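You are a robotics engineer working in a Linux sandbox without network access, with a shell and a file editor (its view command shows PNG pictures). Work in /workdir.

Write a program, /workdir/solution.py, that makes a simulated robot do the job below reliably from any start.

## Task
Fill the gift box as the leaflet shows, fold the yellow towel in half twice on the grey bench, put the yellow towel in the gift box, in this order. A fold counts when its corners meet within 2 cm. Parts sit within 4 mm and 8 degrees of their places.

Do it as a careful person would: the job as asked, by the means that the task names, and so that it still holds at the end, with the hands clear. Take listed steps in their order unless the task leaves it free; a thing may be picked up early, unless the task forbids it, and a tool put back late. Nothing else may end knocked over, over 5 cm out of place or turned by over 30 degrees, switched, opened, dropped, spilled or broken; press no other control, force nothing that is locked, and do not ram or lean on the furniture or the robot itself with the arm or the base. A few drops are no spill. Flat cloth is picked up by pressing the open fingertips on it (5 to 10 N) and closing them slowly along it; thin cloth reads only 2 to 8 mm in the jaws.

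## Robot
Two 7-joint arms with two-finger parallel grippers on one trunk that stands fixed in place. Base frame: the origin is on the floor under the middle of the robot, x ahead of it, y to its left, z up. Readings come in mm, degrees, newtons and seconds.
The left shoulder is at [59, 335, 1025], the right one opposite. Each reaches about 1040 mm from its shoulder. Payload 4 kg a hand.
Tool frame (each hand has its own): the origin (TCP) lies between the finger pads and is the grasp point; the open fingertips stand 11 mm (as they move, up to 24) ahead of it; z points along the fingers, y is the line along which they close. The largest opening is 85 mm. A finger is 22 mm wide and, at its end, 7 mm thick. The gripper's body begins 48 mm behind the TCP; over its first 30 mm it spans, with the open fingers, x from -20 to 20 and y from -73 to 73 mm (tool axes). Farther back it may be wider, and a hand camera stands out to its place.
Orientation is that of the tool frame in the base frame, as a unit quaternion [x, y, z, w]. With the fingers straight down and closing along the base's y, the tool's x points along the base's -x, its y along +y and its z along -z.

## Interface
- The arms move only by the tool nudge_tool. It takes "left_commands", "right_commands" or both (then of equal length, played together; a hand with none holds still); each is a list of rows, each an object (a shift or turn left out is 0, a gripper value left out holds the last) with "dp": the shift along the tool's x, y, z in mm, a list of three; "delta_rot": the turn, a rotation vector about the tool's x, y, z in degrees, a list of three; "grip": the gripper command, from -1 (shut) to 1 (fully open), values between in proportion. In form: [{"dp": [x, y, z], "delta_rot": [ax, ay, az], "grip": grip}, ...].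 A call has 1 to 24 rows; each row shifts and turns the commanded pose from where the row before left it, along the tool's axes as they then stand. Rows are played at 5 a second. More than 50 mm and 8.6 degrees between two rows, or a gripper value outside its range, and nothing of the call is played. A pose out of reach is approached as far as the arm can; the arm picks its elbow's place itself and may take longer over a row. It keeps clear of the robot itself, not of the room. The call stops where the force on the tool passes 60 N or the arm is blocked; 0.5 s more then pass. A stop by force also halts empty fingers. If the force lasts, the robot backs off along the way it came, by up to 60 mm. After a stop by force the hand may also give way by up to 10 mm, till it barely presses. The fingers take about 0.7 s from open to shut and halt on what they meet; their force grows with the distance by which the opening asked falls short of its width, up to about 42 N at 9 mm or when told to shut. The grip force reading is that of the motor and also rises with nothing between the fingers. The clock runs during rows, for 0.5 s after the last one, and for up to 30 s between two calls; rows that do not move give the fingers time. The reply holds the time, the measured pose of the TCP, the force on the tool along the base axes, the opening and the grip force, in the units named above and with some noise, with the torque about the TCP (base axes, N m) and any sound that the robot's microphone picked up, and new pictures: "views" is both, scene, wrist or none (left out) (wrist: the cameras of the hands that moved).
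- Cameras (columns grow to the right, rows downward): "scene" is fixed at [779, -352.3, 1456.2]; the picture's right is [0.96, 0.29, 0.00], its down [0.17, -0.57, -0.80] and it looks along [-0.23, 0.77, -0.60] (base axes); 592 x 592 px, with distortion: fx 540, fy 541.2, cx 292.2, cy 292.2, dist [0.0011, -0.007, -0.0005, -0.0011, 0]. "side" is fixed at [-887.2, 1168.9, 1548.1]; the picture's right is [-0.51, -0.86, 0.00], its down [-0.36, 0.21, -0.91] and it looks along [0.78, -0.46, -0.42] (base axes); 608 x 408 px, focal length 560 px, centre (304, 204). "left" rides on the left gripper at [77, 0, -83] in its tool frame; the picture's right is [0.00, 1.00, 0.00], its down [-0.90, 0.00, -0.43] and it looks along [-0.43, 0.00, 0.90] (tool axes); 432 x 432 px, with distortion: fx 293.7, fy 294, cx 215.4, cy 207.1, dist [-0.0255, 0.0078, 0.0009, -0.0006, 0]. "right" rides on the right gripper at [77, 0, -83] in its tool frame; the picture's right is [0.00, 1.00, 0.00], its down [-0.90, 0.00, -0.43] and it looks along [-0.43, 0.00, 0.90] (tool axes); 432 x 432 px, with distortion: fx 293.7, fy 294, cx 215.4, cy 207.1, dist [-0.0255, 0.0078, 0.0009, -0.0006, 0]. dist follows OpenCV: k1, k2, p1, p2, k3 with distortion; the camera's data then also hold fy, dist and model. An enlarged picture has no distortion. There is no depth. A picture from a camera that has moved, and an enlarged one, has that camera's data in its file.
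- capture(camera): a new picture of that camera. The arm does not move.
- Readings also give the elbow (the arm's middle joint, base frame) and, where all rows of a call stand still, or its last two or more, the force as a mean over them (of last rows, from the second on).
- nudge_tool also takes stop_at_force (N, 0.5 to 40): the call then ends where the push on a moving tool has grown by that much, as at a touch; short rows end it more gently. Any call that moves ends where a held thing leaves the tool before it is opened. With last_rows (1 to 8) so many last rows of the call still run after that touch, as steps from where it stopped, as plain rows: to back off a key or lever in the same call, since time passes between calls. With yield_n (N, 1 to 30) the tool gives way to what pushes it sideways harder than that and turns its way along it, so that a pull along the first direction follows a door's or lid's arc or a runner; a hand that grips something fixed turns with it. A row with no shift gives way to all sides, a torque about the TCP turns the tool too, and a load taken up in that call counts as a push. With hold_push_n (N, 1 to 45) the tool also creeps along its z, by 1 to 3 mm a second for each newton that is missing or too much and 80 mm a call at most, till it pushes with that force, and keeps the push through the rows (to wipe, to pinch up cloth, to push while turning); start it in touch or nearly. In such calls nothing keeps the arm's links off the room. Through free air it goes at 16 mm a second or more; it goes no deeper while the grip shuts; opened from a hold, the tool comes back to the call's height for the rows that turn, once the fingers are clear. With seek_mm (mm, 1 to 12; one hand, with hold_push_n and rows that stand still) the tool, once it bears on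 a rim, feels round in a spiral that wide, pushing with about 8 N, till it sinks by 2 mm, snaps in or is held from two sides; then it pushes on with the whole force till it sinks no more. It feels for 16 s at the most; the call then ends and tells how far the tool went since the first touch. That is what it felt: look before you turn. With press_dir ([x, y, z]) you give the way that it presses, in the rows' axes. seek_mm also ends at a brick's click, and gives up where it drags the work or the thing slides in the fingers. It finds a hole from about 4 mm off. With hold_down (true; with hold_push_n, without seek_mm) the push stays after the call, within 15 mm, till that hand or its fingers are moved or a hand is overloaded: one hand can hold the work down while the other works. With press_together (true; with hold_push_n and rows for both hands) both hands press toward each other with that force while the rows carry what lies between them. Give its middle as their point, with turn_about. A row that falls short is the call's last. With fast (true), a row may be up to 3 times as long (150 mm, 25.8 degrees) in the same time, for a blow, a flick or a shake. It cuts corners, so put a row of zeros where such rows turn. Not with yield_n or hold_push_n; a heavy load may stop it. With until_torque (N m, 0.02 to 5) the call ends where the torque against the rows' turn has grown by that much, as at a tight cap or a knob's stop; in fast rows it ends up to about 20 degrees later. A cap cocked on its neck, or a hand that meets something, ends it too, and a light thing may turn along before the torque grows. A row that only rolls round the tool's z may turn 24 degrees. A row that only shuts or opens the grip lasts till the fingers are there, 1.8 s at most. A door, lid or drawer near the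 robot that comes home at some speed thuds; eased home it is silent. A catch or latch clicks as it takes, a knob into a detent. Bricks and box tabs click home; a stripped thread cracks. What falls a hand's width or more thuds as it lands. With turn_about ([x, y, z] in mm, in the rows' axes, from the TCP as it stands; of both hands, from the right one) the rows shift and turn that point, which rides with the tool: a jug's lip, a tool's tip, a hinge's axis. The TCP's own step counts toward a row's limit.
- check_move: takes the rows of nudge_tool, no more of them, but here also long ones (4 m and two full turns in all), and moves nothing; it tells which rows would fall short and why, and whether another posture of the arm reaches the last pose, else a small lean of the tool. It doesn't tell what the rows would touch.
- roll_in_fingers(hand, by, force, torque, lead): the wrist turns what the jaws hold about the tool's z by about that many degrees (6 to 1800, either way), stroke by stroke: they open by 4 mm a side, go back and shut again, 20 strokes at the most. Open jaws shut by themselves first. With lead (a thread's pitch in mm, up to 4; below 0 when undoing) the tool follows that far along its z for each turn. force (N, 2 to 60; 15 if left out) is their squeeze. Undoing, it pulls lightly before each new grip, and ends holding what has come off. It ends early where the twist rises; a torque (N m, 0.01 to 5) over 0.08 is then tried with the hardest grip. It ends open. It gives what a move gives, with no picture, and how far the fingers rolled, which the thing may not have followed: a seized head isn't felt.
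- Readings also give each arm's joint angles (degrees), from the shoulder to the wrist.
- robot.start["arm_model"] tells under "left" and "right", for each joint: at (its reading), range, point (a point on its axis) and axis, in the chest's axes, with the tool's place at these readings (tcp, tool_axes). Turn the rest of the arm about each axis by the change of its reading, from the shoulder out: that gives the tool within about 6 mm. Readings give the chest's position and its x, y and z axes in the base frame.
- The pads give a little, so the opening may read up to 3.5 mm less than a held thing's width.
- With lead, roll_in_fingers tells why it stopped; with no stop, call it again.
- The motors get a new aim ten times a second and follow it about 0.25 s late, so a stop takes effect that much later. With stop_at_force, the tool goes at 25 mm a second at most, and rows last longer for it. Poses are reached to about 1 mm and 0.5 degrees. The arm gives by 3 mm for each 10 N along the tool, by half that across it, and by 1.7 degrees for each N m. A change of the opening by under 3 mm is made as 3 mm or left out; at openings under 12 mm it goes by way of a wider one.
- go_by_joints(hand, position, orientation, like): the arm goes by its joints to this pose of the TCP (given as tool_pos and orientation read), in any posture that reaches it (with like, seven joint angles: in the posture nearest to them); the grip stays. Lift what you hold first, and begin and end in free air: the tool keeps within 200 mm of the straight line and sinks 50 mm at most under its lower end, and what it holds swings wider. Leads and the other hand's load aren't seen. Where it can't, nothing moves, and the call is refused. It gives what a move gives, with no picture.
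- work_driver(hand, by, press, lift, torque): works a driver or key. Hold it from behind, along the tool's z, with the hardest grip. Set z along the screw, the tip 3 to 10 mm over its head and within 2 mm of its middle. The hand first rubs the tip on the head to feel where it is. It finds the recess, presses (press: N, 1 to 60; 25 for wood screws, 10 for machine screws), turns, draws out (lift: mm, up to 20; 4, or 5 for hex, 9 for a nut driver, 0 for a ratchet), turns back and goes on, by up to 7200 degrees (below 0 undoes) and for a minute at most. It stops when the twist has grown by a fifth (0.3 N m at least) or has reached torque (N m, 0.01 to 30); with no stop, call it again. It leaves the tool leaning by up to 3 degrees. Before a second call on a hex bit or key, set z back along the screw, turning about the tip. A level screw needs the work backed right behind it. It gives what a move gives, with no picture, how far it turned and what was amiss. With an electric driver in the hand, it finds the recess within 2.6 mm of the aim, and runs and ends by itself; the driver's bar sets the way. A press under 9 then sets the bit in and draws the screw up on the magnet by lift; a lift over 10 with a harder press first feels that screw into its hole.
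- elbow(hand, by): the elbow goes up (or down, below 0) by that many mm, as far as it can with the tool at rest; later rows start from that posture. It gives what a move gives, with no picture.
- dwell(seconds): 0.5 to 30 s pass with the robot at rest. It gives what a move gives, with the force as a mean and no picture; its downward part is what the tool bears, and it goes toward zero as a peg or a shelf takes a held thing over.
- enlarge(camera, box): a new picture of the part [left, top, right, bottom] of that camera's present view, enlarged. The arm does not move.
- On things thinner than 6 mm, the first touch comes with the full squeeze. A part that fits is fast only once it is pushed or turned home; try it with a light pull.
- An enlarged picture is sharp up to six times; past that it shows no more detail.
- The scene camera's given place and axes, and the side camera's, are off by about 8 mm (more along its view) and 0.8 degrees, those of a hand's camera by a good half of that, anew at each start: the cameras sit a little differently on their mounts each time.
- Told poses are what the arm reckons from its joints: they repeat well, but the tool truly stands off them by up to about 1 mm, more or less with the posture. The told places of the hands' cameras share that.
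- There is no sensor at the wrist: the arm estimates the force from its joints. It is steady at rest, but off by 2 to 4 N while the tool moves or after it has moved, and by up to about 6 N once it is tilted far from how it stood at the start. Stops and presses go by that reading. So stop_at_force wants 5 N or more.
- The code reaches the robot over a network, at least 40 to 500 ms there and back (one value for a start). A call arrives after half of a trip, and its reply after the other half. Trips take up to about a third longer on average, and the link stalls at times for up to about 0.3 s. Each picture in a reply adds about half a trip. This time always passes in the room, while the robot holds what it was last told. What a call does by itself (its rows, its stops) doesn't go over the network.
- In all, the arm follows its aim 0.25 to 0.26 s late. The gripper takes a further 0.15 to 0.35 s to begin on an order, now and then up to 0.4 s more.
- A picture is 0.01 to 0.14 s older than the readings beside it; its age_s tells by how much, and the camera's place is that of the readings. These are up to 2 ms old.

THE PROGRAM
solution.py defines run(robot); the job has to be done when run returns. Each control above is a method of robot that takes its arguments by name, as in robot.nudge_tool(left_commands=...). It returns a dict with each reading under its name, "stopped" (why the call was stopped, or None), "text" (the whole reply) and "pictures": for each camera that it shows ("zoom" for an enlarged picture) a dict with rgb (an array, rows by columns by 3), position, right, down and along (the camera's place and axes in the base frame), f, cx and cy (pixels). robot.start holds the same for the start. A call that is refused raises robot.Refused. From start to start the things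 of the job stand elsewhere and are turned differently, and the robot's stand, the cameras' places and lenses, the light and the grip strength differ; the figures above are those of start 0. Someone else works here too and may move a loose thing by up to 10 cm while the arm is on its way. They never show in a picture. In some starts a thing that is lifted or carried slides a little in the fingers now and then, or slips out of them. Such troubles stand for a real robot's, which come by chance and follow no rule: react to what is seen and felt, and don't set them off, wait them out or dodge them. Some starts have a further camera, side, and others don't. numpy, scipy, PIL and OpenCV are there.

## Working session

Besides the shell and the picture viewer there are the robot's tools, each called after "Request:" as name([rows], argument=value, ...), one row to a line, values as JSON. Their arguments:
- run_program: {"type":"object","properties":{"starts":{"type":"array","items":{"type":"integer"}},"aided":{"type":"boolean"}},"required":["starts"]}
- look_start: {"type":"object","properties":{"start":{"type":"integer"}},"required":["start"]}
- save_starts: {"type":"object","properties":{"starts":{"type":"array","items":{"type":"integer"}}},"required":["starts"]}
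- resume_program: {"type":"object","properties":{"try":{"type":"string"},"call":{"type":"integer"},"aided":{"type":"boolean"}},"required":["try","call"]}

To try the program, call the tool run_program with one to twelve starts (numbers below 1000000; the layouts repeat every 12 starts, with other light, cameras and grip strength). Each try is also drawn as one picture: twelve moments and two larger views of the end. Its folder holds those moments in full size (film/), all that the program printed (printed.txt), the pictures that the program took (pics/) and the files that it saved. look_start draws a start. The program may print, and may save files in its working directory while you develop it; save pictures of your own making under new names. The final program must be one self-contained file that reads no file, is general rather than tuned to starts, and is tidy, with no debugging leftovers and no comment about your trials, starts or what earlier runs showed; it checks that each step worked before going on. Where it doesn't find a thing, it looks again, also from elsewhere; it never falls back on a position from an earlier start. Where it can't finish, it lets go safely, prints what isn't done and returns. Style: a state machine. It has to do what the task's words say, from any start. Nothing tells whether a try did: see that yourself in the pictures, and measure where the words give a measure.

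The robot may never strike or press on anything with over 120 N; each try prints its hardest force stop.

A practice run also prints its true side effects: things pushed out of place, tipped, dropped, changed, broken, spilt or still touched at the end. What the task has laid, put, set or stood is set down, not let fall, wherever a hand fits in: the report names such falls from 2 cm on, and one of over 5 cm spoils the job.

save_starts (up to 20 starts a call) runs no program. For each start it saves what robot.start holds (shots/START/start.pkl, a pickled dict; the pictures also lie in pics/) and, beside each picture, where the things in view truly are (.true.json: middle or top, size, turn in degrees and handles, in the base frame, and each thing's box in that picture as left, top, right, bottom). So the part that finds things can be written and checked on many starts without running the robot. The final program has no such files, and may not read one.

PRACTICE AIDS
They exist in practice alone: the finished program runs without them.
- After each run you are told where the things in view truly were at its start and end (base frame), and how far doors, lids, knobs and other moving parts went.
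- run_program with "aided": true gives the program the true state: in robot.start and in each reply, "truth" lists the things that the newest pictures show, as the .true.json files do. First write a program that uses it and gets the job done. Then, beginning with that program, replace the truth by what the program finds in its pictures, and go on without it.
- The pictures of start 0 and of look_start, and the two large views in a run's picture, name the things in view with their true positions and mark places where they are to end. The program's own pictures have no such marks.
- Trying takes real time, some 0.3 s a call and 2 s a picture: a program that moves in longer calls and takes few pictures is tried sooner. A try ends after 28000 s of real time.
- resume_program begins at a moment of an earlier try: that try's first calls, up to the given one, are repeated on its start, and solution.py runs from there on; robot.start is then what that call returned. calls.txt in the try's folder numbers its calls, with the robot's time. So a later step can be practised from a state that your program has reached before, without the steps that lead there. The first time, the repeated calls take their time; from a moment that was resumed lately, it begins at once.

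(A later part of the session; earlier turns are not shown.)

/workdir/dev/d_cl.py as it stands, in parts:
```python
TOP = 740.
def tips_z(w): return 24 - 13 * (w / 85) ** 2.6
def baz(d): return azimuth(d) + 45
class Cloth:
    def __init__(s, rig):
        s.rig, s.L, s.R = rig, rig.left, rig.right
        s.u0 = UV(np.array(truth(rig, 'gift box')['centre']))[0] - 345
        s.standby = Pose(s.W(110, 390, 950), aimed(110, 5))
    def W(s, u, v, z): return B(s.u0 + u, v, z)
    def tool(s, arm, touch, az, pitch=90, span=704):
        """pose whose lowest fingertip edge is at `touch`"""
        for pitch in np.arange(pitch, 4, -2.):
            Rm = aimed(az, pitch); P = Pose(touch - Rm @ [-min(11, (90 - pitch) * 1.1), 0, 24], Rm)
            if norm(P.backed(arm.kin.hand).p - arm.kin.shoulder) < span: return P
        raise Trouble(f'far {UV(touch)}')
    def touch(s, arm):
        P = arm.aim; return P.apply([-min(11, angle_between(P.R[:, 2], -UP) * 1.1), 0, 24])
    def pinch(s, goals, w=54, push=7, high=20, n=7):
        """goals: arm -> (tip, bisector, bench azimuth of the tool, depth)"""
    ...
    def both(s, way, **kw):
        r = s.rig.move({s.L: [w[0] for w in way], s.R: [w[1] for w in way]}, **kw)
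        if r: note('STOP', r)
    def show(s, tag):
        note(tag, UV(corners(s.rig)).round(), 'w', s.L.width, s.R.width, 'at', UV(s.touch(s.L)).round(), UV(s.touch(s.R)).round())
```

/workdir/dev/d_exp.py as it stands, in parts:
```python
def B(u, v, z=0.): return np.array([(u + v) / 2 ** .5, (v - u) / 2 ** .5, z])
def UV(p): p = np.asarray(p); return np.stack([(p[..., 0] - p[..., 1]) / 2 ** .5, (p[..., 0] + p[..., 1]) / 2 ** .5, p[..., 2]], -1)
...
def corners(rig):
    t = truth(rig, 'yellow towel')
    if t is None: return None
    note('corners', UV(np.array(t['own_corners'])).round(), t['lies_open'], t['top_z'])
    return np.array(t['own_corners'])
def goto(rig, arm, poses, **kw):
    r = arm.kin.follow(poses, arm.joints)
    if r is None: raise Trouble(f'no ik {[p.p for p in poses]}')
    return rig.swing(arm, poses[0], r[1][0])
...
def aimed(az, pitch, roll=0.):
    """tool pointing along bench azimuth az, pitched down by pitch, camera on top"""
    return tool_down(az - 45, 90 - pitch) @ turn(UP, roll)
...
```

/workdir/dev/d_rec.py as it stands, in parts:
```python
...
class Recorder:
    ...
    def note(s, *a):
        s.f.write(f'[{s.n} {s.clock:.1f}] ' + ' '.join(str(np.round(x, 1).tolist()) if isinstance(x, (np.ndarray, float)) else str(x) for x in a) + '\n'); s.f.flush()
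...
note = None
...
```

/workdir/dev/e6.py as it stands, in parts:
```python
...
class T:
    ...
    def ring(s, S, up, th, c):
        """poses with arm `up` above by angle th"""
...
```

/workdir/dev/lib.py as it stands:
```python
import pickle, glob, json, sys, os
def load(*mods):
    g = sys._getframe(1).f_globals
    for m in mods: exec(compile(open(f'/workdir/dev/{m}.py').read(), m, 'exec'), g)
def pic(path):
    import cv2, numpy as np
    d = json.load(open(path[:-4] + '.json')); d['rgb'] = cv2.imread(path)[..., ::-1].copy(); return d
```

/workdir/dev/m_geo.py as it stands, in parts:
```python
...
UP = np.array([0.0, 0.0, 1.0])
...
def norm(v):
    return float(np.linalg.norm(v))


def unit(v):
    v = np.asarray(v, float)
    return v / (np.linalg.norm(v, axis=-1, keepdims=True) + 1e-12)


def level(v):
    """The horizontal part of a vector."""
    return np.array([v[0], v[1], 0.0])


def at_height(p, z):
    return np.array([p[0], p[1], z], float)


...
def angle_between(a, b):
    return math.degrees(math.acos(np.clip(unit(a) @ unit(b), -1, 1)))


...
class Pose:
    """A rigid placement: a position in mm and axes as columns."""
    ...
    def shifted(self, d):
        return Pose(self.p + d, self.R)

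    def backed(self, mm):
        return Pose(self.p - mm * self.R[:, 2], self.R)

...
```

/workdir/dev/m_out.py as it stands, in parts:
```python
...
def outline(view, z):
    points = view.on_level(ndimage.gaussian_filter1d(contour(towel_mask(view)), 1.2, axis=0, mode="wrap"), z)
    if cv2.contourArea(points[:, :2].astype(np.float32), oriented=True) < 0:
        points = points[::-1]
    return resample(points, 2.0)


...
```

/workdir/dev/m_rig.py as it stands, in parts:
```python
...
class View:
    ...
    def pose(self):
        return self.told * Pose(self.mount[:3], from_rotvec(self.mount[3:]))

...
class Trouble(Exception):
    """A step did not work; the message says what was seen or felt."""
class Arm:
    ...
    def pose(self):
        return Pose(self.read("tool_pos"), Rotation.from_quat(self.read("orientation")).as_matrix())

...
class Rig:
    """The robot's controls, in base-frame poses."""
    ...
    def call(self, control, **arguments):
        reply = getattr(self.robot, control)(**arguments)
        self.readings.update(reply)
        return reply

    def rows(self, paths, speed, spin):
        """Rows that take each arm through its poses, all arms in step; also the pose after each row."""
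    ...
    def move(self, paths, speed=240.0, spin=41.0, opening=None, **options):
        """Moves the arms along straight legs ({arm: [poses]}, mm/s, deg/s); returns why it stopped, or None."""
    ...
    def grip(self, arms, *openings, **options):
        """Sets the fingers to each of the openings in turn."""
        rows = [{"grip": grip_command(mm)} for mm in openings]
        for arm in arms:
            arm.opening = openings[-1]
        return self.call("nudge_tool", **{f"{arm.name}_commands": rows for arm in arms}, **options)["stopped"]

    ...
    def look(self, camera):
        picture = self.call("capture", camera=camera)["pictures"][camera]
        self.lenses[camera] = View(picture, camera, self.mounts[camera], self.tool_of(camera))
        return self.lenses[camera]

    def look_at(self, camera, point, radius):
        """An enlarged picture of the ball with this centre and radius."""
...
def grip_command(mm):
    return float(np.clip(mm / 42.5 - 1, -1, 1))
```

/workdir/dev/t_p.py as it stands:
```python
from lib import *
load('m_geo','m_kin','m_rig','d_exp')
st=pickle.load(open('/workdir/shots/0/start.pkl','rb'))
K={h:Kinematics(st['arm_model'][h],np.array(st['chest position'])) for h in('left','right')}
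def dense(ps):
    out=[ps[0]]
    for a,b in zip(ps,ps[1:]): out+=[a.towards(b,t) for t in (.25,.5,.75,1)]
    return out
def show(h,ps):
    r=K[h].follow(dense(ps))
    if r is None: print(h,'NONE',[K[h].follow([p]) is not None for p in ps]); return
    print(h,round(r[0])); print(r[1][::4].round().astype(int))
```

Request:
resume_program(try="009_start10", call=47, aided=true)

```text
start 10: the program ran to its end; ended at 128 s after 7 calls; force stops 0; side effects: rally towel is still touched; picture: runs/014_start10/film.png
truly, at the start (base frame, mm): gift box middle [808.0, 240.0, 758.0], turned 45.0 degrees; orange souvenir cup middle [256.0, 867.0, 760.0], turned 40.0 degrees; green sticker roll middle [230.0, 715.0, 772.0], turned -43.0 degrees; purple pin box middle [277.0, 582.0, 769.0], turned -12.0 degrees; pink bead box middle [276.0, 765.0, 779.0], turned -43.0 degrees; red face paint stick middle [233.0, 647.0, 784.0], turned 26.0 degrees; blue face paint stick middle [314.0, 684.0, 784.0], turned 42.0 degrees; black face paint stick middle [279.0, 480.0, 775.0], turned 17.0 degrees; teal face paint stick middle [139.0, 621.0, 775.0], turned 68.0 degrees; yellow towel middle [487.0, 526.0, 766.0], its own corners [[408.0, 451.0, 743.0], [499.0, 510.0, 743.0], [544.0, 625.0, 743.0], [431.0, 536.0, 803.0]], 23% lying open; grey bench top [877.0, 396.0, 740.0], turned -45.0 degrees; gift box top [843.0, 275.0, 744.0], turned 45.0 degrees; keepsake board middle [279.0, 717.0, 751.0], turned -43.0 degrees
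truly, at the end (base frame, mm): gift box middle [808.0, 240.0, 758.0], turned 45.0 degrees; orange souvenir cup middle [256.0, 867.0, 760.0], turned 40.0 degrees; green sticker roll middle [230.0, 715.0, 772.0], turned -43.0 degrees; purple pin box middle [277.0, 582.0, 769.0], turned -12.0 degrees; pink bead box middle [276.0, 765.0, 779.0], turned -43.0 degrees; red face paint stick middle [254.0, 681.0, 759.0], turned -31.0 degrees; blue face paint stick middle [314.0, 684.0, 784.0], turned 42.0 degrees; black face paint stick middle [279.0, 480.0, 775.0], turned 17.0 degrees; teal face paint stick middle [139.0, 621.0, 775.0], turned 68.0 degrees; yellow towel middle [366.0, 282.0, 1012.0], its own corners [[273.0, 357.0, 1182.0], [260.0, 386.0, 829.0], [471.0, 222.0, 805.0], [437.0, 183.0, 1174.0]], 10% lying open; grey bench top [877.0, 396.0, 740.0], turned -45.0 degrees; gift box top [843.0, 275.0, 744.0], turned 45.0 degrees
    lens = self.lenses[camera]
           ~~~~~~~~~~~^^^^^^^^
KeyError: 'scene'
```

```bash
cd /workdir; dev/lg 014 '^\[[0-9. ]*\] [A-Z]\|real\|Err\|Trou\|  !' 220 | grep -v "stops so far"; dev/pk 3 430 014 zoom:-3 zoom:-2 zoom:-1 left:-2 right:-1 left:-1
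```

```text
== runs/014_start10
[6 124.5] PINCH left w 4.3 [-79.6,568.3,742.2] z0 763.2 F [3.4,-3.9,6.7] corner [-10.2,-14.7,6.8]
[6 124.5] PINCH right w 4 [136.3,633.6,741.3] z0 766.4 F [-3.5,-1.2,5.8] corner [13.6,-9.9,3.7]
[6 124.5] OFFS [-17,-14] [33.1,-15.6]
[7 128.3] HANG [[-59,445,1182],[-90,467,829],[177,513,806],[178,438,1173]] w 4.3 3.6 at [-56,450,1180] [169,450,1180]
[7 128.3] Traceback (most recent call last):
KeyError: 'scene'
[7 128.3] real 65.3
```

View /workdir/v/a.png

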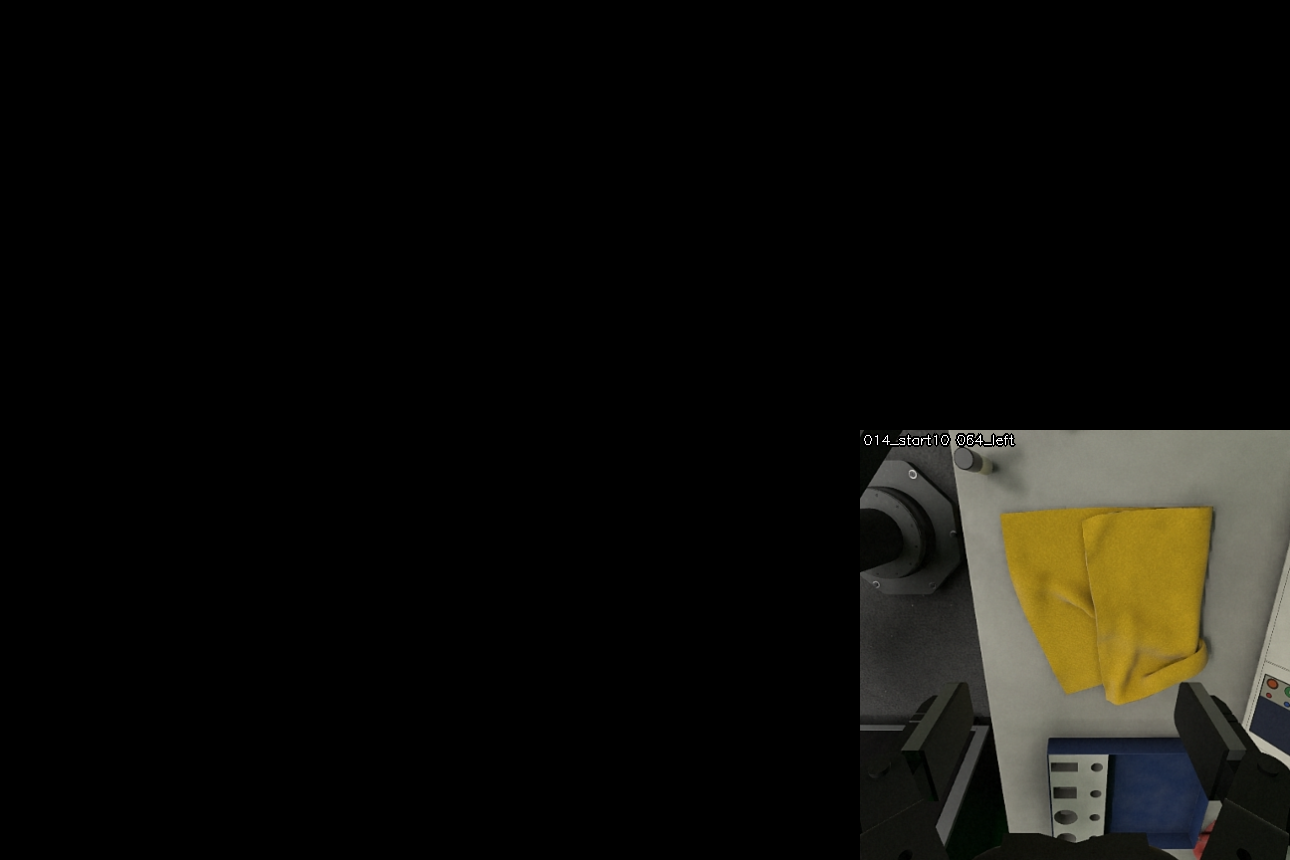

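```bash
cd /workdir; sed -i "s/        s.rig, s.L, s.R = rig, rig.left, rig.right/        s.rig, s.L, s.R = rig, rig.left, rig.right\n        if 'scene' not in rig.lenses: rig.look('scene')/" dev/d_cl.py; dev/mk m_out.py d_cl.py e9.py
```

```text
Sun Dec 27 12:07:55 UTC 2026
```

Request:
resume_program(try="009_start10", call=47, aided=true)

```text
start 10: the program ran to its end; ended at 151 s after 19 calls; force stops 0; side effects: none; picture: runs/015_start10/film.png
truly, at the start (base frame, mm): gift box middle [808.0, 240.0, 758.0], turned 45.0 degrees; orange souvenir cup middle [256.0, 867.0, 760.0], turned 40.0 degrees; green sticker roll middle [230.0, 715.0, 772.0], turned -43.0 degrees; purple pin box middle [277.0, 582.0, 769.0], turned -12.0 degrees; pink bead box middle [276.0, 765.0, 779.0], turned -43.0 degrees; red face paint stick middle [233.0, 647.0, 784.0], turned 26.0 degrees; blue face paint stick middle [314.0, 684.0, 784.0], turned 42.0 degrees; black face paint stick middle [279.0, 480.0, 775.0], turned 17.0 degrees; teal face paint stick middle [139.0, 621.0, 775.0], turned 68.0 degrees; yellow towel middle [487.0, 526.0, 766.0], its own corners [[408.0, 451.0, 743.0], [499.0, 510.0, 743.0], [544.0, 625.0, 743.0], [431.0, 536.0, 803.0]], 23% lying open; grey bench top [877.0, 396.0, 740.0], turned -45.0 degrees; gift box top [843.0, 275.0, 744.0], turned 45.0 degrees; keepsake board middle [279.0, 717.0, 751.0], turned -43.0 degrees
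truly, at the end (base frame, mm): gift box middle [808.0, 240.0, 758.0], turned 45.0 degrees; orange souvenir cup middle [256.0, 867.0, 760.0], turned 40.0 degrees; green sticker roll middle [230.0, 715.0, 772.0], turned -43.0 degrees; purple pin box middle [277.0, 582.0, 769.0], turned -12.0 degrees; pink bead box middle [276.0, 765.0, 779.0], turned -43.0 degrees; red face paint stick middle [254.0, 681.0, 759.0], turned -31.0 degrees; blue face paint stick middle [314.0, 684.0, 784.0], turned 42.0 degrees; black face paint stick middle [279.0, 480.0, 775.0], turned 17.0 degrees; teal face paint stick middle [139.0, 621.0, 775.0], turned 68.0 degrees; yellow towel middle [536.0, 416.0, 749.0], its own corners [[384.0, 448.0, 750.0], [385.0, 440.0, 746.0], [588.0, 262.0, 743.0], [588.0, 279.0, 750.0]], 43% lying open; grey bench top [877.0, 396.0, 740.0], turned -45.0 degrees; gift box top [843.0, 275.0, 744.0], turned 45.0 degrees; leaflet middle [753.0, 679.0, 873.0], turned -43.0 degrees
```

```bash
cd /workdir; dev/lg 015 '^\[[0-9. ]*\] [A-Z]\|real\|Err\|Trou\|  !' 220 | grep -v "stops so far"; dev/pk 3 430 015 zoom:-3 zoom:-2 zoom:-1 left:-2 right:-1 left:-1
```

```text
== runs/015_start10
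[7 124.5] PINCH left w 7.2 [-79,569.2,742.5] z0 763.3 F [4.8,-4,7.8] corner [-10.8,-14.2,3.5]
[7 124.5] PINCH right w 4.3 [134.8,631.9,742.7] z0 766.1 F [-4.2,0.2,7.4] corner [13,-8.9,2.3]
[7 124.5] OFFS [-17.8,-14.7] [35.1,-14.4]
[8 129] HANG [[-59,448,1178],[-59,514,822],[209,535,827],[177,442,1166]] w 6.8 3.6 at [-55,450,1180] [168,450,1180]
[10 134.6] DRAGGED [[-65,774,961],[-45,587,745],[231,598,743],[181,786,943]] w 6.8 3.6 at [-55,780,965] [168,780,965]
[12 137.7] HALF [[-69,610,869],[-45,591,745],[231,600,743],[180,622,848]] w 7.2 3.6 at [-55,620,870] [168,620,870]
[16 141.1] PLACED [[-41,595,752],[-46,590,746],[231,600,743],[211,621,744]] w 7.2 3.6 at [-27,606,752] [195,614,752]
[17 144.9] OPEN [[-42,589,750],[-39,583,745],[231,601,743],[219,614,750]] w 54 54.4 at [-27,606,752] [195,614,752]
[18 150.1] DONE [[-45,588,750],[-39,583,746],[231,601,743],[218,613,750]] w 54 54.4 at [57,657,1014] [159,412,937]
[19 150.1] real 163.9
```

View /workdir/v/a.png

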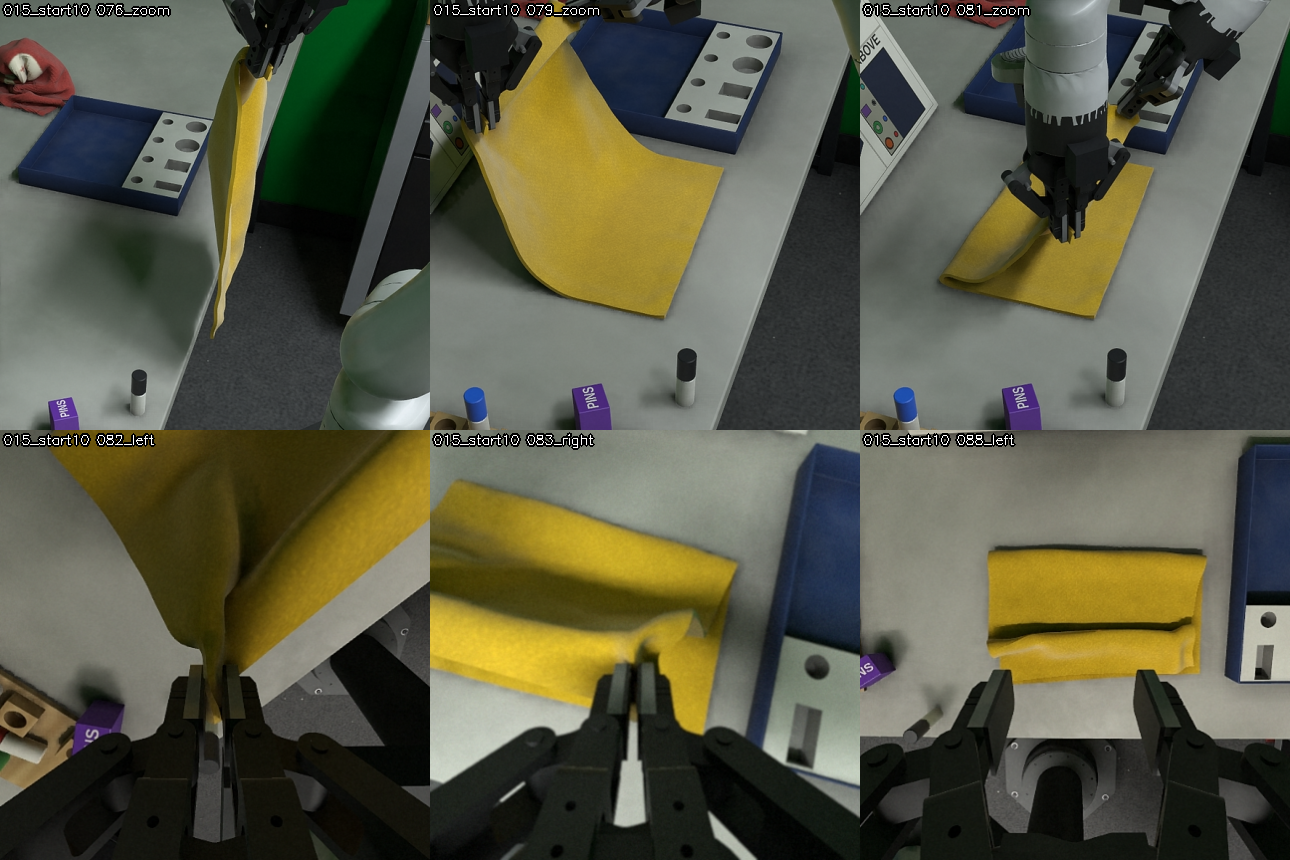

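```bash
cd /workdir; cat >> dev/d_cl.py <<'E'
    def tab(s, arm, touch, az, side, pitch=90, span=712):
        """closing axis in the vertical plane of bench azimuth az; side=+1: camera to the left"""
        for pitch in np.arange(pitch, 4, -1.):
            Rm = aimed(az, pitch, -90 * side); P = Pose(touch - Rm[:, 2] * 24, Rm)
            if norm(P.backed(arm.kin.hand).p - arm.kin.shoulder) < span: return P
        raise Trouble(f'far {UV(touch)}')
    def across(s, goals, inner=38, outer=12, push=7, n=7):
        """goals: arm -> (edge point, inward, side, pitch)"""
        rig = s.rig; w = inner + outer
        poses = {a: s.tab(a, at_height(p + d * (inner - outer) / 2, TOP), baz(d), side, pitch, 724) for a, (p, d, side, pitch) in goals.items()}
        for a, P in poses.items(): note('LEAN', a.name, angle_between(P.R[:, 2], -UP), P.R[:, 0])
        rig.move({a: [P.shifted(UP * 50), P.shifted(UP * 18)] for a, P in poses.items()}, opening=w)
        for a, P in poses.items(): rig.move({a: [P.backed(tips_z(w) - 24).shifted(-UP * 3)]}, speed=25, stop_at_force=5)
        z0 = [a.pose.p[2] for a in goals]; rows = {}
        ws = list(np.linspace(w, 12, n)[1:]) + [0]
        for a, (p, d, side, pitch) in goals.items():
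            r = []; last = w
            for x in ws: r.append({'grip': grip_command(x), 'dp': (poses[a].R.T @ d * (last - max(x, 6)) / 2).tolist()}); last = x
            rows[a.name + '_commands'] = r + [{}, {}, {}]; a.opening = 0
        rig.call('nudge_tool', **rows, hold_push_n=push)
        C = corners(rig)
        for a, z in zip(goals, z0):
            a.aim = a.pose
            note('PINCH', a.name, 'w', a.width, UV(s.touch(a)), 'z0', z, 'F', a.force, 'corner', UV(min(C - s.touch(a), key=norm)))
        return all(a.width > 1.2 for a in goals)
E
sed -i 's/P = arm.aim; return P.apply(\[-min(11, angle_between(P.R\[:, 2\], -UP) \* 1.1), 0, 24\])/P = arm.aim; return P.apply([-min(11, P.R[2, 0] * 63), 0, 24])/' dev/d_cl.py
cat > dev/e10.py <<'E'
def rough(s):
    rig, L, R = s.rig, s.L, s.R
    C = corners(rig); a, b = C[0], C[3]
    e = unit(level(b - a)); n = np.cross(UP, e)
    goto(rig, L, [Pose(B(-70, 580, 880), aimed(60, 90))])
    goto(rig, R, [Pose(B(170, 560, 880), aimed(120, 55))])
    if not s.pinch({L: (a, unit(e + n), baz(e + n), 15), R: (b, unit(n - e), 122, 15)}, 46): raise Trouble('miss')
    h = norm(level(s.touch(R) - s.touch(L))) / 2
    def pair(v, z, pl=90, pr=80): return s.tool(L, s.W(-h - 10, v, TOP + z), 45, pl), s.tool(R, s.W(h - 10, v, TOP + z), 106, pr)
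    s.both([(L.aim.shifted(UP * 40), R.aim.shifted(UP * 40)), pair(590, 200, 90, 50), pair(530, 440, 75, 45), pair(450, 440, 75, 45)], speed=200)
    s.show('HANG')
    s.both([pair(450, 290, 85, 50), pair(600, 245, 90, 45), pair(720, 225, 85, 35), pair(780, 160, 90, 25), pair(770, 110, 90, 25), pair(680, 30, 90, 45)], speed=150)
    rig.grip([L, R], 46)
    s.both([(L.aim.shifted(UP * 80), R.aim.shifted(UP * 80)), (Pose(s.W(0, 660, 1040), aimed(90, 72)), s.standby)])
    s.show('ROUGH'); rig.look('left')
def fold1(s):
    rig, L, R = s.rig, s.L, s.R
    C = corners(rig); i = sorted(np.argsort(UV(C)[:, 1])[:2], key=lambda k: UV(C[k])[0]); a, b = C[i]
    other = {0: 1, 1: 0, 2: 3, 3: 2}
    e = unit(level(b - a)); n = np.cross(UP, e)
    goto(rig, L, [s.tab(L, at_height(a + n * 13, 850), baz(n), -1)])
    goto(rig, R, [s.tab(R, at_height(b + n * 13, 850), baz(n), 1, 80)])
    if not s.across({L: (a + e * 14, n, -1, 88), R: (b - e * 14, n, 1, 88)}): raise Trouble('miss')
    offs = [np.array([(c - s.touch(arm)) @ e, (c - s.touch(arm)) @ n]) for arm, c in ((L, a), (R, b))]
    note('OFFS', offs[0], offs[1])
    h = norm(level(s.touch(R) - s.touch(L))) / 2
    def pair(v, z, pl=90, pr=80): return s.tab(L, s.W(-h, v, TOP + z), 90, -1, pl), s.tab(R, s.W(h, v, TOP + z), 90, 1, pr)
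    s.both([pair(560, 50), pair(560, 200, 90, 60), pair(520, 420, 75, 45), pair(450, 420, 75, 45)], speed=200)
    s.show('HANG'); rig.look_at('scene', s.W(0, 500, 930), 280)
    s.both([pair(450, 280, 85, 50), pair(600, 225, 90, 45), pair(720, 200, 90, 35), pair(765, 150, 90, 30)], speed=120)
    s.show('DRAGGED'); rig.look_at('scene', s.W(0, 650, 800), 250)
    C = corners(rig); v0 = UV(C[[other[k] for k in i]].mean(0))[1]
    s.both([pair(v0 + 190, 160, 90, 35), pair(v0 + 140, 130, 90, 50)], speed=120)
    s.show('HALF'); rig.look_at('scene', s.W(0, 650, 800), 250); rig.look('left')
    C = corners(rig); fa, fb = C[[other[k] for k in i]]; e = unit(level(fb - fa)); n = np.cross(UP, e)
    mid = (fa + fb) / 2 - e * (offs[0][0] + offs[1][0]) / 2
    ta, tb = mid - e * h - n * offs[0][1], mid + e * h - n * offs[1][1]
    def near(dv, z): return s.tab(L, at_height(ta + n * dv, TOP + z), baz(n), -1), s.tab(R, at_height(tb + n * dv, TOP + z), baz(n), 1, 80)
    s.both([near(60, 90), near(25, 50)], speed=100); rig.look('left'); rig.look('right')
    s.both([near(0, 18)], speed=100)
    s.show('PLACED')
    rig.move({a: [a.aim.shifted(-n * 20)] for a in (L, R)}, opening=50); s.show('OPEN')
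    s.both([(L.aim.shifted(UP * 80), R.aim.shifted(UP * 80))])
    goto(rig, R, [s.standby]); rig.move({L: [Pose(s.W(0, 600, 1040), aimed(90, 72))]}, opening=85)
    s.show('DONE'); rig.look('left')
def run(robot):
    s = Cloth(Rig(robot)); rough(s); fold1(s)
E
dev/mk m_out.py d_cl.py e10.py; cd dev; cat > t_p1.py <<'E'
from t_p import *
load('d_cl')
class A: pass
L=A();L.kin=K['left'];R=A();R.kin=K['right']
s=Cloth.__new__(Cloth)
for s.u0 in (-75,57):
  h=125
  def pair(v, z, pl=90, pr=80): return s.tab(L, s.W(-h, v, TOP + z), 90, -1, pl), s.tab(R, s.W(h, v, TOP + z), 90, 1, pr)
  w=[pair(545,0,88,88),pair(560, 200, 90, 60), pair(520, 420, 75, 45), pair(450, 420, 75, 45),pair(450, 280, 85, 50), pair(600, 225, 90, 45), pair(720, 200, 90, 35), pair(765, 150, 90, 30),pair(680,130,90,50),pair(570,18)]
  show('left',[x[0] for x in w]);show('right',[x[1] for x in w]); print(w[0][0].R[:,0].round(1),w[0][1].R[:,0].round(1))
E
python3 t_p1.py
```

```text
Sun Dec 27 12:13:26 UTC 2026
left NONE [False, True, True, True, True, True, True, True, True, True]
right 23
[[64 74  0 30  4 66 70]
 [66 49  0 53 14 50 63]
 [70 30  0 58 23 52 57]
 [74 21  0 73 27 48 49]
 [73 27  0 86 32 35 41]
 [67 47  0 64 32 30 45]
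 [64 63  0 43 39 26 43]
 [64 73  0 33 48 22 34]
 [64 67  0 35 19 41 61]
 [64 72  0 32  6 61 69]]
[ 0.7 -0.7  0. ] [-0.7  0.7  0. ]
left 27
[[-20  32   0 137   5  10  59]
 [-22   6   0 117   0  57  67]
 [ -7 -15   0  96   9  87  53]
 [  9 -22   0 100  12  93  37]
 [ -5 -16   0 120   3  72  49]
 [-24   9   0 108   0  63  69]
 [-30  25   0  90   0  65  75]
 [-31  33   0  86   0  61  76]
 [-28  25   0 104   0  50  73]
 [-22  30   0 130   0  20  67]]
right 28
[[53 73  0 31  1 70 82]
 [54 44  0 64  7 42 77]
 [56 24  0 69 11 44 74]
 [58 14  0 82 14 40 70]
 [57 22  0 95 19 25 63]
 [55 42  0 74 20 21 65]
 [53 57  0 55 29 14 57]
 [53 67  0 47 51  9 35]
 [53 61  0 49 10 31 75]
 [53 73  0 29  1 68 82]]
[ 0.7 -0.7  0. ] [-0.7  0.7  0. ]
```

Request:
resume_program(try="009_start10", call=47, aided=true)

```text
start 10: the program ran to its end; ended at 179 s after 23 calls; force stops 0; side effects: none; picture: runs/016_start10/film.png
truly, at the start (base frame, mm): gift box middle [808.0, 240.0, 758.0], turned 45.0 degrees; orange souvenir cup middle [256.0, 867.0, 760.0], turned 40.0 degrees; green sticker roll middle [230.0, 715.0, 772.0], turned -43.0 degrees; purple pin box middle [277.0, 582.0, 769.0], turned -12.0 degrees; pink bead box middle [276.0, 765.0, 779.0], turned -43.0 degrees; red face paint stick middle [233.0, 647.0, 784.0], turned 26.0 degrees; blue face paint stick middle [314.0, 684.0, 784.0], turned 42.0 degrees; black face paint stick middle [279.0, 480.0, 775.0], turned 17.0 degrees; teal face paint stick middle [139.0, 621.0, 775.0], turned 68.0 degrees; yellow towel middle [487.0, 526.0, 766.0], its own corners [[408.0, 451.0, 743.0], [499.0, 510.0, 743.0], [544.0, 625.0, 743.0], [431.0, 536.0, 803.0]], 23% lying open; grey bench top [877.0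, 396.0, 740.0], turned -45.0 degrees; gift box top [843.0, 275.0, 744.0], turned 45.0 degrees; keepsake board middle [279.0, 717.0, 751.0], turned -43.0 degrees
truly, at the end (base frame, mm): gift box middle [808.0, 240.0, 758.0], turned 45.0 degrees; orange souvenir cup middle [256.0, 867.0, 760.0], turned 40.0 degrees; green sticker roll middle [230.0, 715.0, 772.0], turned -43.0 degrees; purple pin box middle [277.0, 582.0, 769.0], turned -12.0 degrees; pink bead box middle [276.0, 765.0, 779.0], turned -43.0 degrees; red face paint stick middle [254.0, 681.0, 759.0], turned -31.0 degrees; blue face paint stick middle [314.0, 684.0, 784.0], turned 42.0 degrees; black face paint stick middle [279.0, 480.0, 775.0], turned 17.0 degrees; teal face paint stick middle [139.0, 621.0, 775.0], turned 68.0 degrees; yellow towel middle [528.0, 445.0, 745.0], its own corners [[413.0, 537.0, 747.0], [321.0, 425.0, 744.0], [520.0, 233.0, 743.0], [590.0, 334.0, 749.0]], 68% lying open; grey bench top [877.0, 396.0, 740.0], turned -45.0 degrees; gift box top [843.0, 275.0, 744.0], turned 45.0 degrees; leaflet middle [753.0, 679.0, 873.0], turned -43.0 degrees; keepsake board middle [279.0, 717.0, 751.0], turned -43.0 degrees
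 {UV(touch)}')
<run_path>.Trouble: far [181.92137399 852.55905397 900.        ]
```

```bash
cd /workdir; dev/lg 016 '^\[[0-9. ]*\] [A-Z]\|real\|Err\|Trou\|  !' 220 | grep -v "stops so far"; dev/pk 4 380 016 left:-4 zoom:-3 zoom:-2 zoom:-1 left:-3 left:-2 right:-1 left:-1
```

```text
== runs/016_start10
[7 124.7] PINCH left w 4.8 [-81.2,564.5,742.2] z0 764.5 F [4.6,-3.8,7.3] corner [-5.8,-10.8,5.8]
[7 124.7] PINCH right w 4.3 [141.2,632,741.3] z0 766.3 F [-3.7,-0.9,7] corner [10.8,-9,1.7]
[8 128.5] HANG [[-73,450,1182],[-85,474,812],[169,500,813],[171,438,1173]] w 4.3 3.6 at [-70,450,1180] [163,450,1180]
[12 142.3] ROUGH [[-89,675,746],[-74,529,745],[204,535,743],[181,655,749]] w 46.8 46.4 at [57,657,1014] [159,412,937]
[15 160.1] LEAN left 2 [0.7,-0.7,0]
[15 160.1] LEAN right 4 [-0.7,0.7,0]
[19 167.6]   ! ['right hand out of reach,approached as far as the arm can: row 5 (row 5: joint 4 at its end (1 is at the shoulder); short by 0 mm and 0 degrees)']
[19 167.6] PINCH left w 17.2 [-59.7,558.5,741.9] z0 763.3 F [-1.9,-3.4,8.7] corner [-13.1,-6.3,3.1]
[19 167.6] PINCH right w 16.1 [190.7,566,742.2] z0 762.9 F [1.3,-2.4,4.6] corner [10.1,-4.6,0.8]
[19 167.6] OFFS [-14.5,-29.3] [12.9,-31]
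[20 172.1] HANG [[-88,672,747],[-74,528,744],[203,532,743],[181,653,749]] w 19.6 18.8 at [-69,450,1160] [182,450,1160]
[22 178.5] DRAGGED [[-88,672,747],[-74,528,744],[203,532,743],[181,653,749]] w 19.6 18.8 at [-69,765,890] [182,765,890]
[23 178.5] Traceback (most recent call last):
<run_path>.Trouble: far [181.92137399 852.55905397 900.        ]
[23 178.5] real 159.9
```

View /workdir/v/a.png

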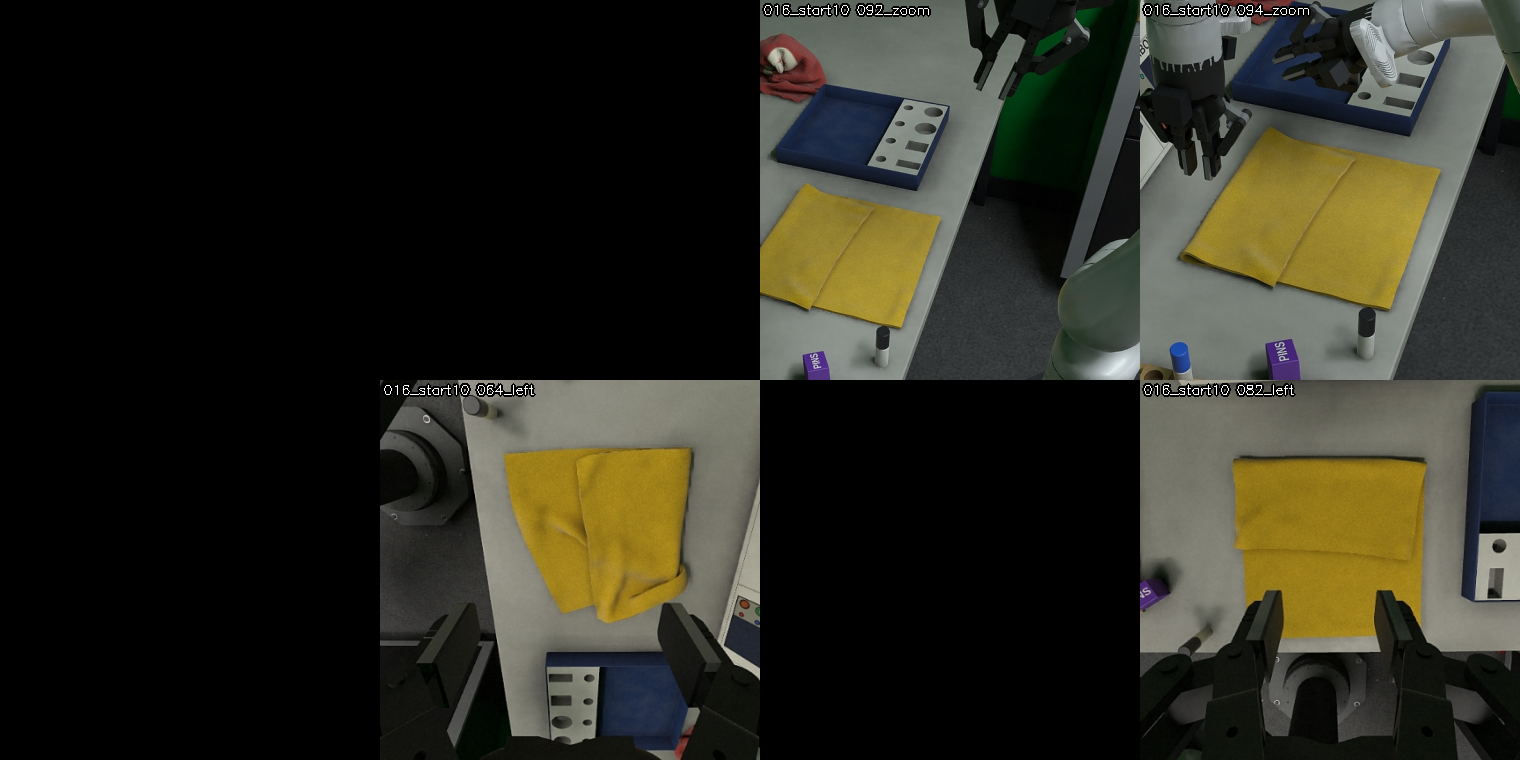

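```bash
cd /workdir; cat > dev/e11.py <<'E'
def survey(s, tag):
    rig, L, R = s.rig, s.L, s.R
    s.both([(L.aim.shifted(UP * 80), R.aim.shifted(UP * 80)), (Pose(s.W(0, 590, 1040), aimed(90, 72)), s.standby)], opening=85)
    s.show(tag); ring = outline(rig.look('left'), TOP + 5); U = UV(ring)
    quad = [ring[np.argmax(U[:, 0] * a + U[:, 1] * b)] for a, b in ((-1, -1), (1, -1), (1, 1), (-1, 1))]
    note('QUAD', UV(np.array(quad))[:, :2].round()); return quad
def fold1(s):
    rig, L, R = s.rig, s.L, s.R
    C = corners(rig); i = sorted(np.argsort(UV(C)[:, 1])[:2], key=lambda k: UV(C[k])[0]); a, b = C[i]
    j = [{0: 1, 1: 0, 2: 3, 3: 2}[k] for k in i]
    e = unit(level(b - a)); n = np.cross(UP, e)
    if not s.pinch({L: (a, unit(e + n), baz(e + n), 15), R: (b, unit(n - e), baz(n - e), 15)}, 46): raise Trouble('miss')
    h = norm(level(s.touch(R) - s.touch(L))) / 2
    def pair(v, z, pl=90, pr=80, ar=110): return s.tool(L, s.W(-h - 10, v, TOP + z), 45, pl), s.tool(R, s.W(h - 10, v, TOP + z), ar, pr)
    s.both([(L.aim.shifted(UP * 40), R.aim.shifted(UP * 40)), pair(560, 200, 90, 50), pair(520, 430, 75, 45), pair(450, 430, 75, 45)], speed=200)
    s.show('HANG')
    s.both([pair(450, 290, 85, 50), pair(600, 245, 90, 45), pair(725, 225, 85, 35), pair(778, 160, 90, 25)], speed=150)
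    s.show('DRAGGED')
    C = corners(rig); fa, fb = C[j]; e = unit(level(fb - fa)); n = np.cross(UP, e); mid = (fa + fb) / 2
    def near(dv, z, pr, ar): return s.tool(L, at_height(mid - e * h + n * dv, TOP + z), baz(e + n)), s.tool(R, at_height(mid + e * h + n * dv, TOP + z), baz(n) + ar, pr)
    s.both([near(180, 178, 35, 20), near(130, 160, 50, 25)], speed=120); s.show('APEX'); rig.look_at('scene', s.W(0, 650, 800), 250)
    s.both([near(80, 115, 60, 35), near(40, 65, 70, 45)], speed=120); s.show('LATE'); rig.look_at('scene', s.W(0, 650, 800), 250)
    s.both([near(11, 18, 75, 45)], speed=100); s.show('PLACED')
    rig.grip([L, R], 40); s.show('OPEN')
def fold2(s, quad):
    rig, L, R = s.rig, s.L, s.R
    nl, nr, fr, fl = quad
    e = unit(level(nr - nl + fr - fl)); n = np.cross(UP, e); T = ((nr - nl) @ e) / 2 - 11
    rig.move({L: [Pose(s.W(60, 700, 950), aimed(45, 90))], R: [s.tool(R, s.W(130, 530, 860), 130, 60)]})
    if not s.pinch({L: (fr, unit(-e - n), baz(e + n), 20), R: (nr, unit(n - e), baz(n - e), 20)}, 56): raise Trouble('miss')
    tl, tr = s.touch(L), s.touch(R)
    def pair(d, z, pr): return s.tool(L, at_height(tl - e * d, TOP + z), baz(e + n)), s.tool(R, at_height(tr - e * d, TOP + z), baz(n - e), pr)
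    s.both([pair(5, 25, 80), pair(60, 80, 70), pair(T, T - 8, 60)], speed=100); s.show('APEX'); rig.look_at('scene', s.W(0, 650, 800), 200)
    s.both([pair(T + 60, 95, 50), pair(2 * T - 20, 50, 45), pair(2 * T - 10, 30, 45)], speed=100); s.show('PLACED'); rig.look_at('scene', s.W(0, 650, 800), 200)
    rig.grip([L, R], 45); s.show('OPEN')
def run(robot):
    s = Cloth(Rig(robot)); fold1(s); fold2(s, survey(s, 'ONE')); survey(s, 'TWO'); s.rig.look_at('scene', s.W(0, 650, 760), 180)
E
dev/mk m_out.py d_cl.py e11.py; grep -n "^\(59\|60\|61\) " runs/016_start10/calls.txt
```

```text
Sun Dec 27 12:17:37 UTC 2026
59:59 142.3 s nudge_tool
60:60 142.6 s capture
61:61 149.0 s go_by_joints
```

Request:
resume_program(try="016_start10", call=60, aided=true)

```text
start 10: the program ran to its end; ended at 209 s after 28 calls; force stops 0; side effects: none; picture: runs/017_start10/film.png
truly, at the start (base frame, mm): gift box middle [808.0, 240.0, 758.0], turned 45.0 degrees; orange souvenir cup middle [256.0, 867.0, 760.0], turned 40.0 degrees; green sticker roll middle [230.0, 715.0, 772.0], turned -43.0 degrees; purple pin box middle [277.0, 582.0, 769.0], turned -12.0 degrees; pink bead box middle [276.0, 765.0, 779.0], turned -43.0 degrees; red face paint stick middle [233.0, 647.0, 784.0], turned 26.0 degrees; blue face paint stick middle [314.0, 684.0, 784.0], turned 42.0 degrees; black face paint stick middle [279.0, 480.0, 775.0], turned 17.0 degrees; teal face paint stick middle [139.0, 621.0, 775.0], turned 68.0 degrees; yellow towel middle [487.0, 526.0, 766.0], its own corners [[408.0, 451.0, 743.0], [499.0, 510.0, 743.0], [544.0, 625.0, 743.0], [431.0, 536.0, 803.0]], 23% lying open; grey bench top [877.0, 396.0, 740.0], turned -45.0 degrees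; gift box top [843.0, 275.0, 744.0], turned 45.0 degrees; keepsake board middle [279.0, 717.0, 751.0], turned -43.0 degrees
truly, at the end (base frame, mm): gift box middle [821.0, 236.0, 758.0], turned 46.0 degrees; orange souvenir cup middle [256.0, 867.0, 760.0], turned 40.0 degrees; green sticker roll middle [230.0, 715.0, 772.0], turned -43.0 degrees; purple pin box middle [277.0, 582.0, 769.0], turned -12.0 degrees; pink bead box middle [276.0, 765.0, 779.0], turned -43.0 degrees; red face paint stick middle [254.0, 681.0, 759.0], turned -31.0 degrees; blue face paint stick middle [314.0, 684.0, 784.0], turned 42.0 degrees; black face paint stick middle [279.0, 480.0, 775.0], turned 17.0 degrees; teal face paint stick middle [139.0, 621.0, 775.0], turned 68.0 degrees; yellow towel middle [462.0, 440.0, 752.0], its own corners [[386.0, 377.0, 744.0], [385.0, 354.0, 746.0], [305.0, 454.0, 745.0], [354.0, 421.0, 756.0]], 34% lying open; grey bench top [877.0, 396.0, 740.0], turned -45.0 degrees; gift box top [855.0, 271.0, 744.0], turned 46.0 degrees
truly, parts that move: teal mailer right front ear turns from 90 (shut) to 0 (open) degrees: -0 at the start, -0 to -0 on the way, -0 at the end; teal mailer front wall turns from 90 (shut) to 0 (open) degrees: 0 at the start, 0 to 0 on the way, 0 at the end
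```

```bash
cd /workdir; dev/lg 017 '^\[[0-9. ]*\] [A-Z]\|real\|Err\|Trou\|  !' 220 | grep -v "stops so far"; dev/pk 4 380 017 zoom:-5 zoom:-4 left:-2 zoom:-3 zoom:-2 zoom:-1 left:-1
```

```text
== runs/017_start10
[5 157.4] PINCH left w 3.6 [-59.9,540.4,742.2] z0 764.8 F [4.6,-3.9,6.7] corner [-5.9,-6.5,13.8]
[5 157.4] PINCH right w 4.3 [187.5,546,740.8] z0 764.7 F [-6.1,0.4,6.7] corner [9.1,-10,18.2]
[6 161.1] HANG [[-25,467,782],[-75,448,1180],[177,430,1171],[228,453,826]] w 3.6 4.3 at [-77,450,1170] [170,450,1170]
[7 165.6] DRAGGED [[-6,533,744],[-78,770,911],[173,755,892],[267,589,743]] w 3.6 4.3 at [-77,778,900] [170,778,900]
[8 167.8] APEX [[-7,539,743],[-18,655,911],[235,694,896],[267,588,743]] w 3.6 4.3 at [-17,664,900] [226,713,900]
[10 170.2] LATE [[-8,538,744],[-2,568,816],[262,613,805],[267,588,743]] w 3.6 4.3 at [1,575,805] [244,625,805]
[12 172] PLACED [[-7,539,744],[3,539,769],[267,586,764],[267,588,743]] w 3.6 4.3 at [7,547,758] [249,597,758]
[13 174.3] OPEN [[-8,538,744],[13,527,756],[263,583,750],[267,588,743]] w 40.4 40.4 at [7,547,758] [249,597,758]
[14 178.8] ONE [[-8,538,744],[10,522,745],[263,583,750],[267,588,743]] w 85.2 85.2 at [57,587,1014] [159,412,937]
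[15 178.8] QUAD [[-11,543],[259,586],[234,780],[-30,732]]
[20 194.6] PINCH left w 6.8 [222.1,760.8,744.5] z0 765.2 F [-1.6,-4.4,6.4] corner [33.8,-158.4,-2.5]
[20 194.6] PINCH right w 6 [243.2,605,740.5] z0 770.9 F [3.4,0.2,6.2] corner [12.8,-2.5,1.5]
[21 197.4] APEX [[8,541,744],[22,524,746],[136,573,866],[132,580,853]] w 5.5 4.8 at [98,740,858] [119,584,858]
[23 200.6] PLACED [[6,540,743],[20,523,746],[25,552,771],[18,561,761]] w 6 5.2 at [-16,720,770] [5,564,770]
[25 204.2] OPEN [[6,540,744],[21,523,746],[-5,554,804],[5,554,781]] w 44.9 44.9 at [-16,720,770] [5,564,770]
[26 207.8] TWO [[6,540,744],[22,523,746],[-105,537,745],[-47,548,756]] w 84.8 84.8 at [57,587,1014] [159,412,937]
[27 207.8] QUAD [[-109,539],[107,559],[62,750],[-100,725]]
[28 207.8] real 258.6
```

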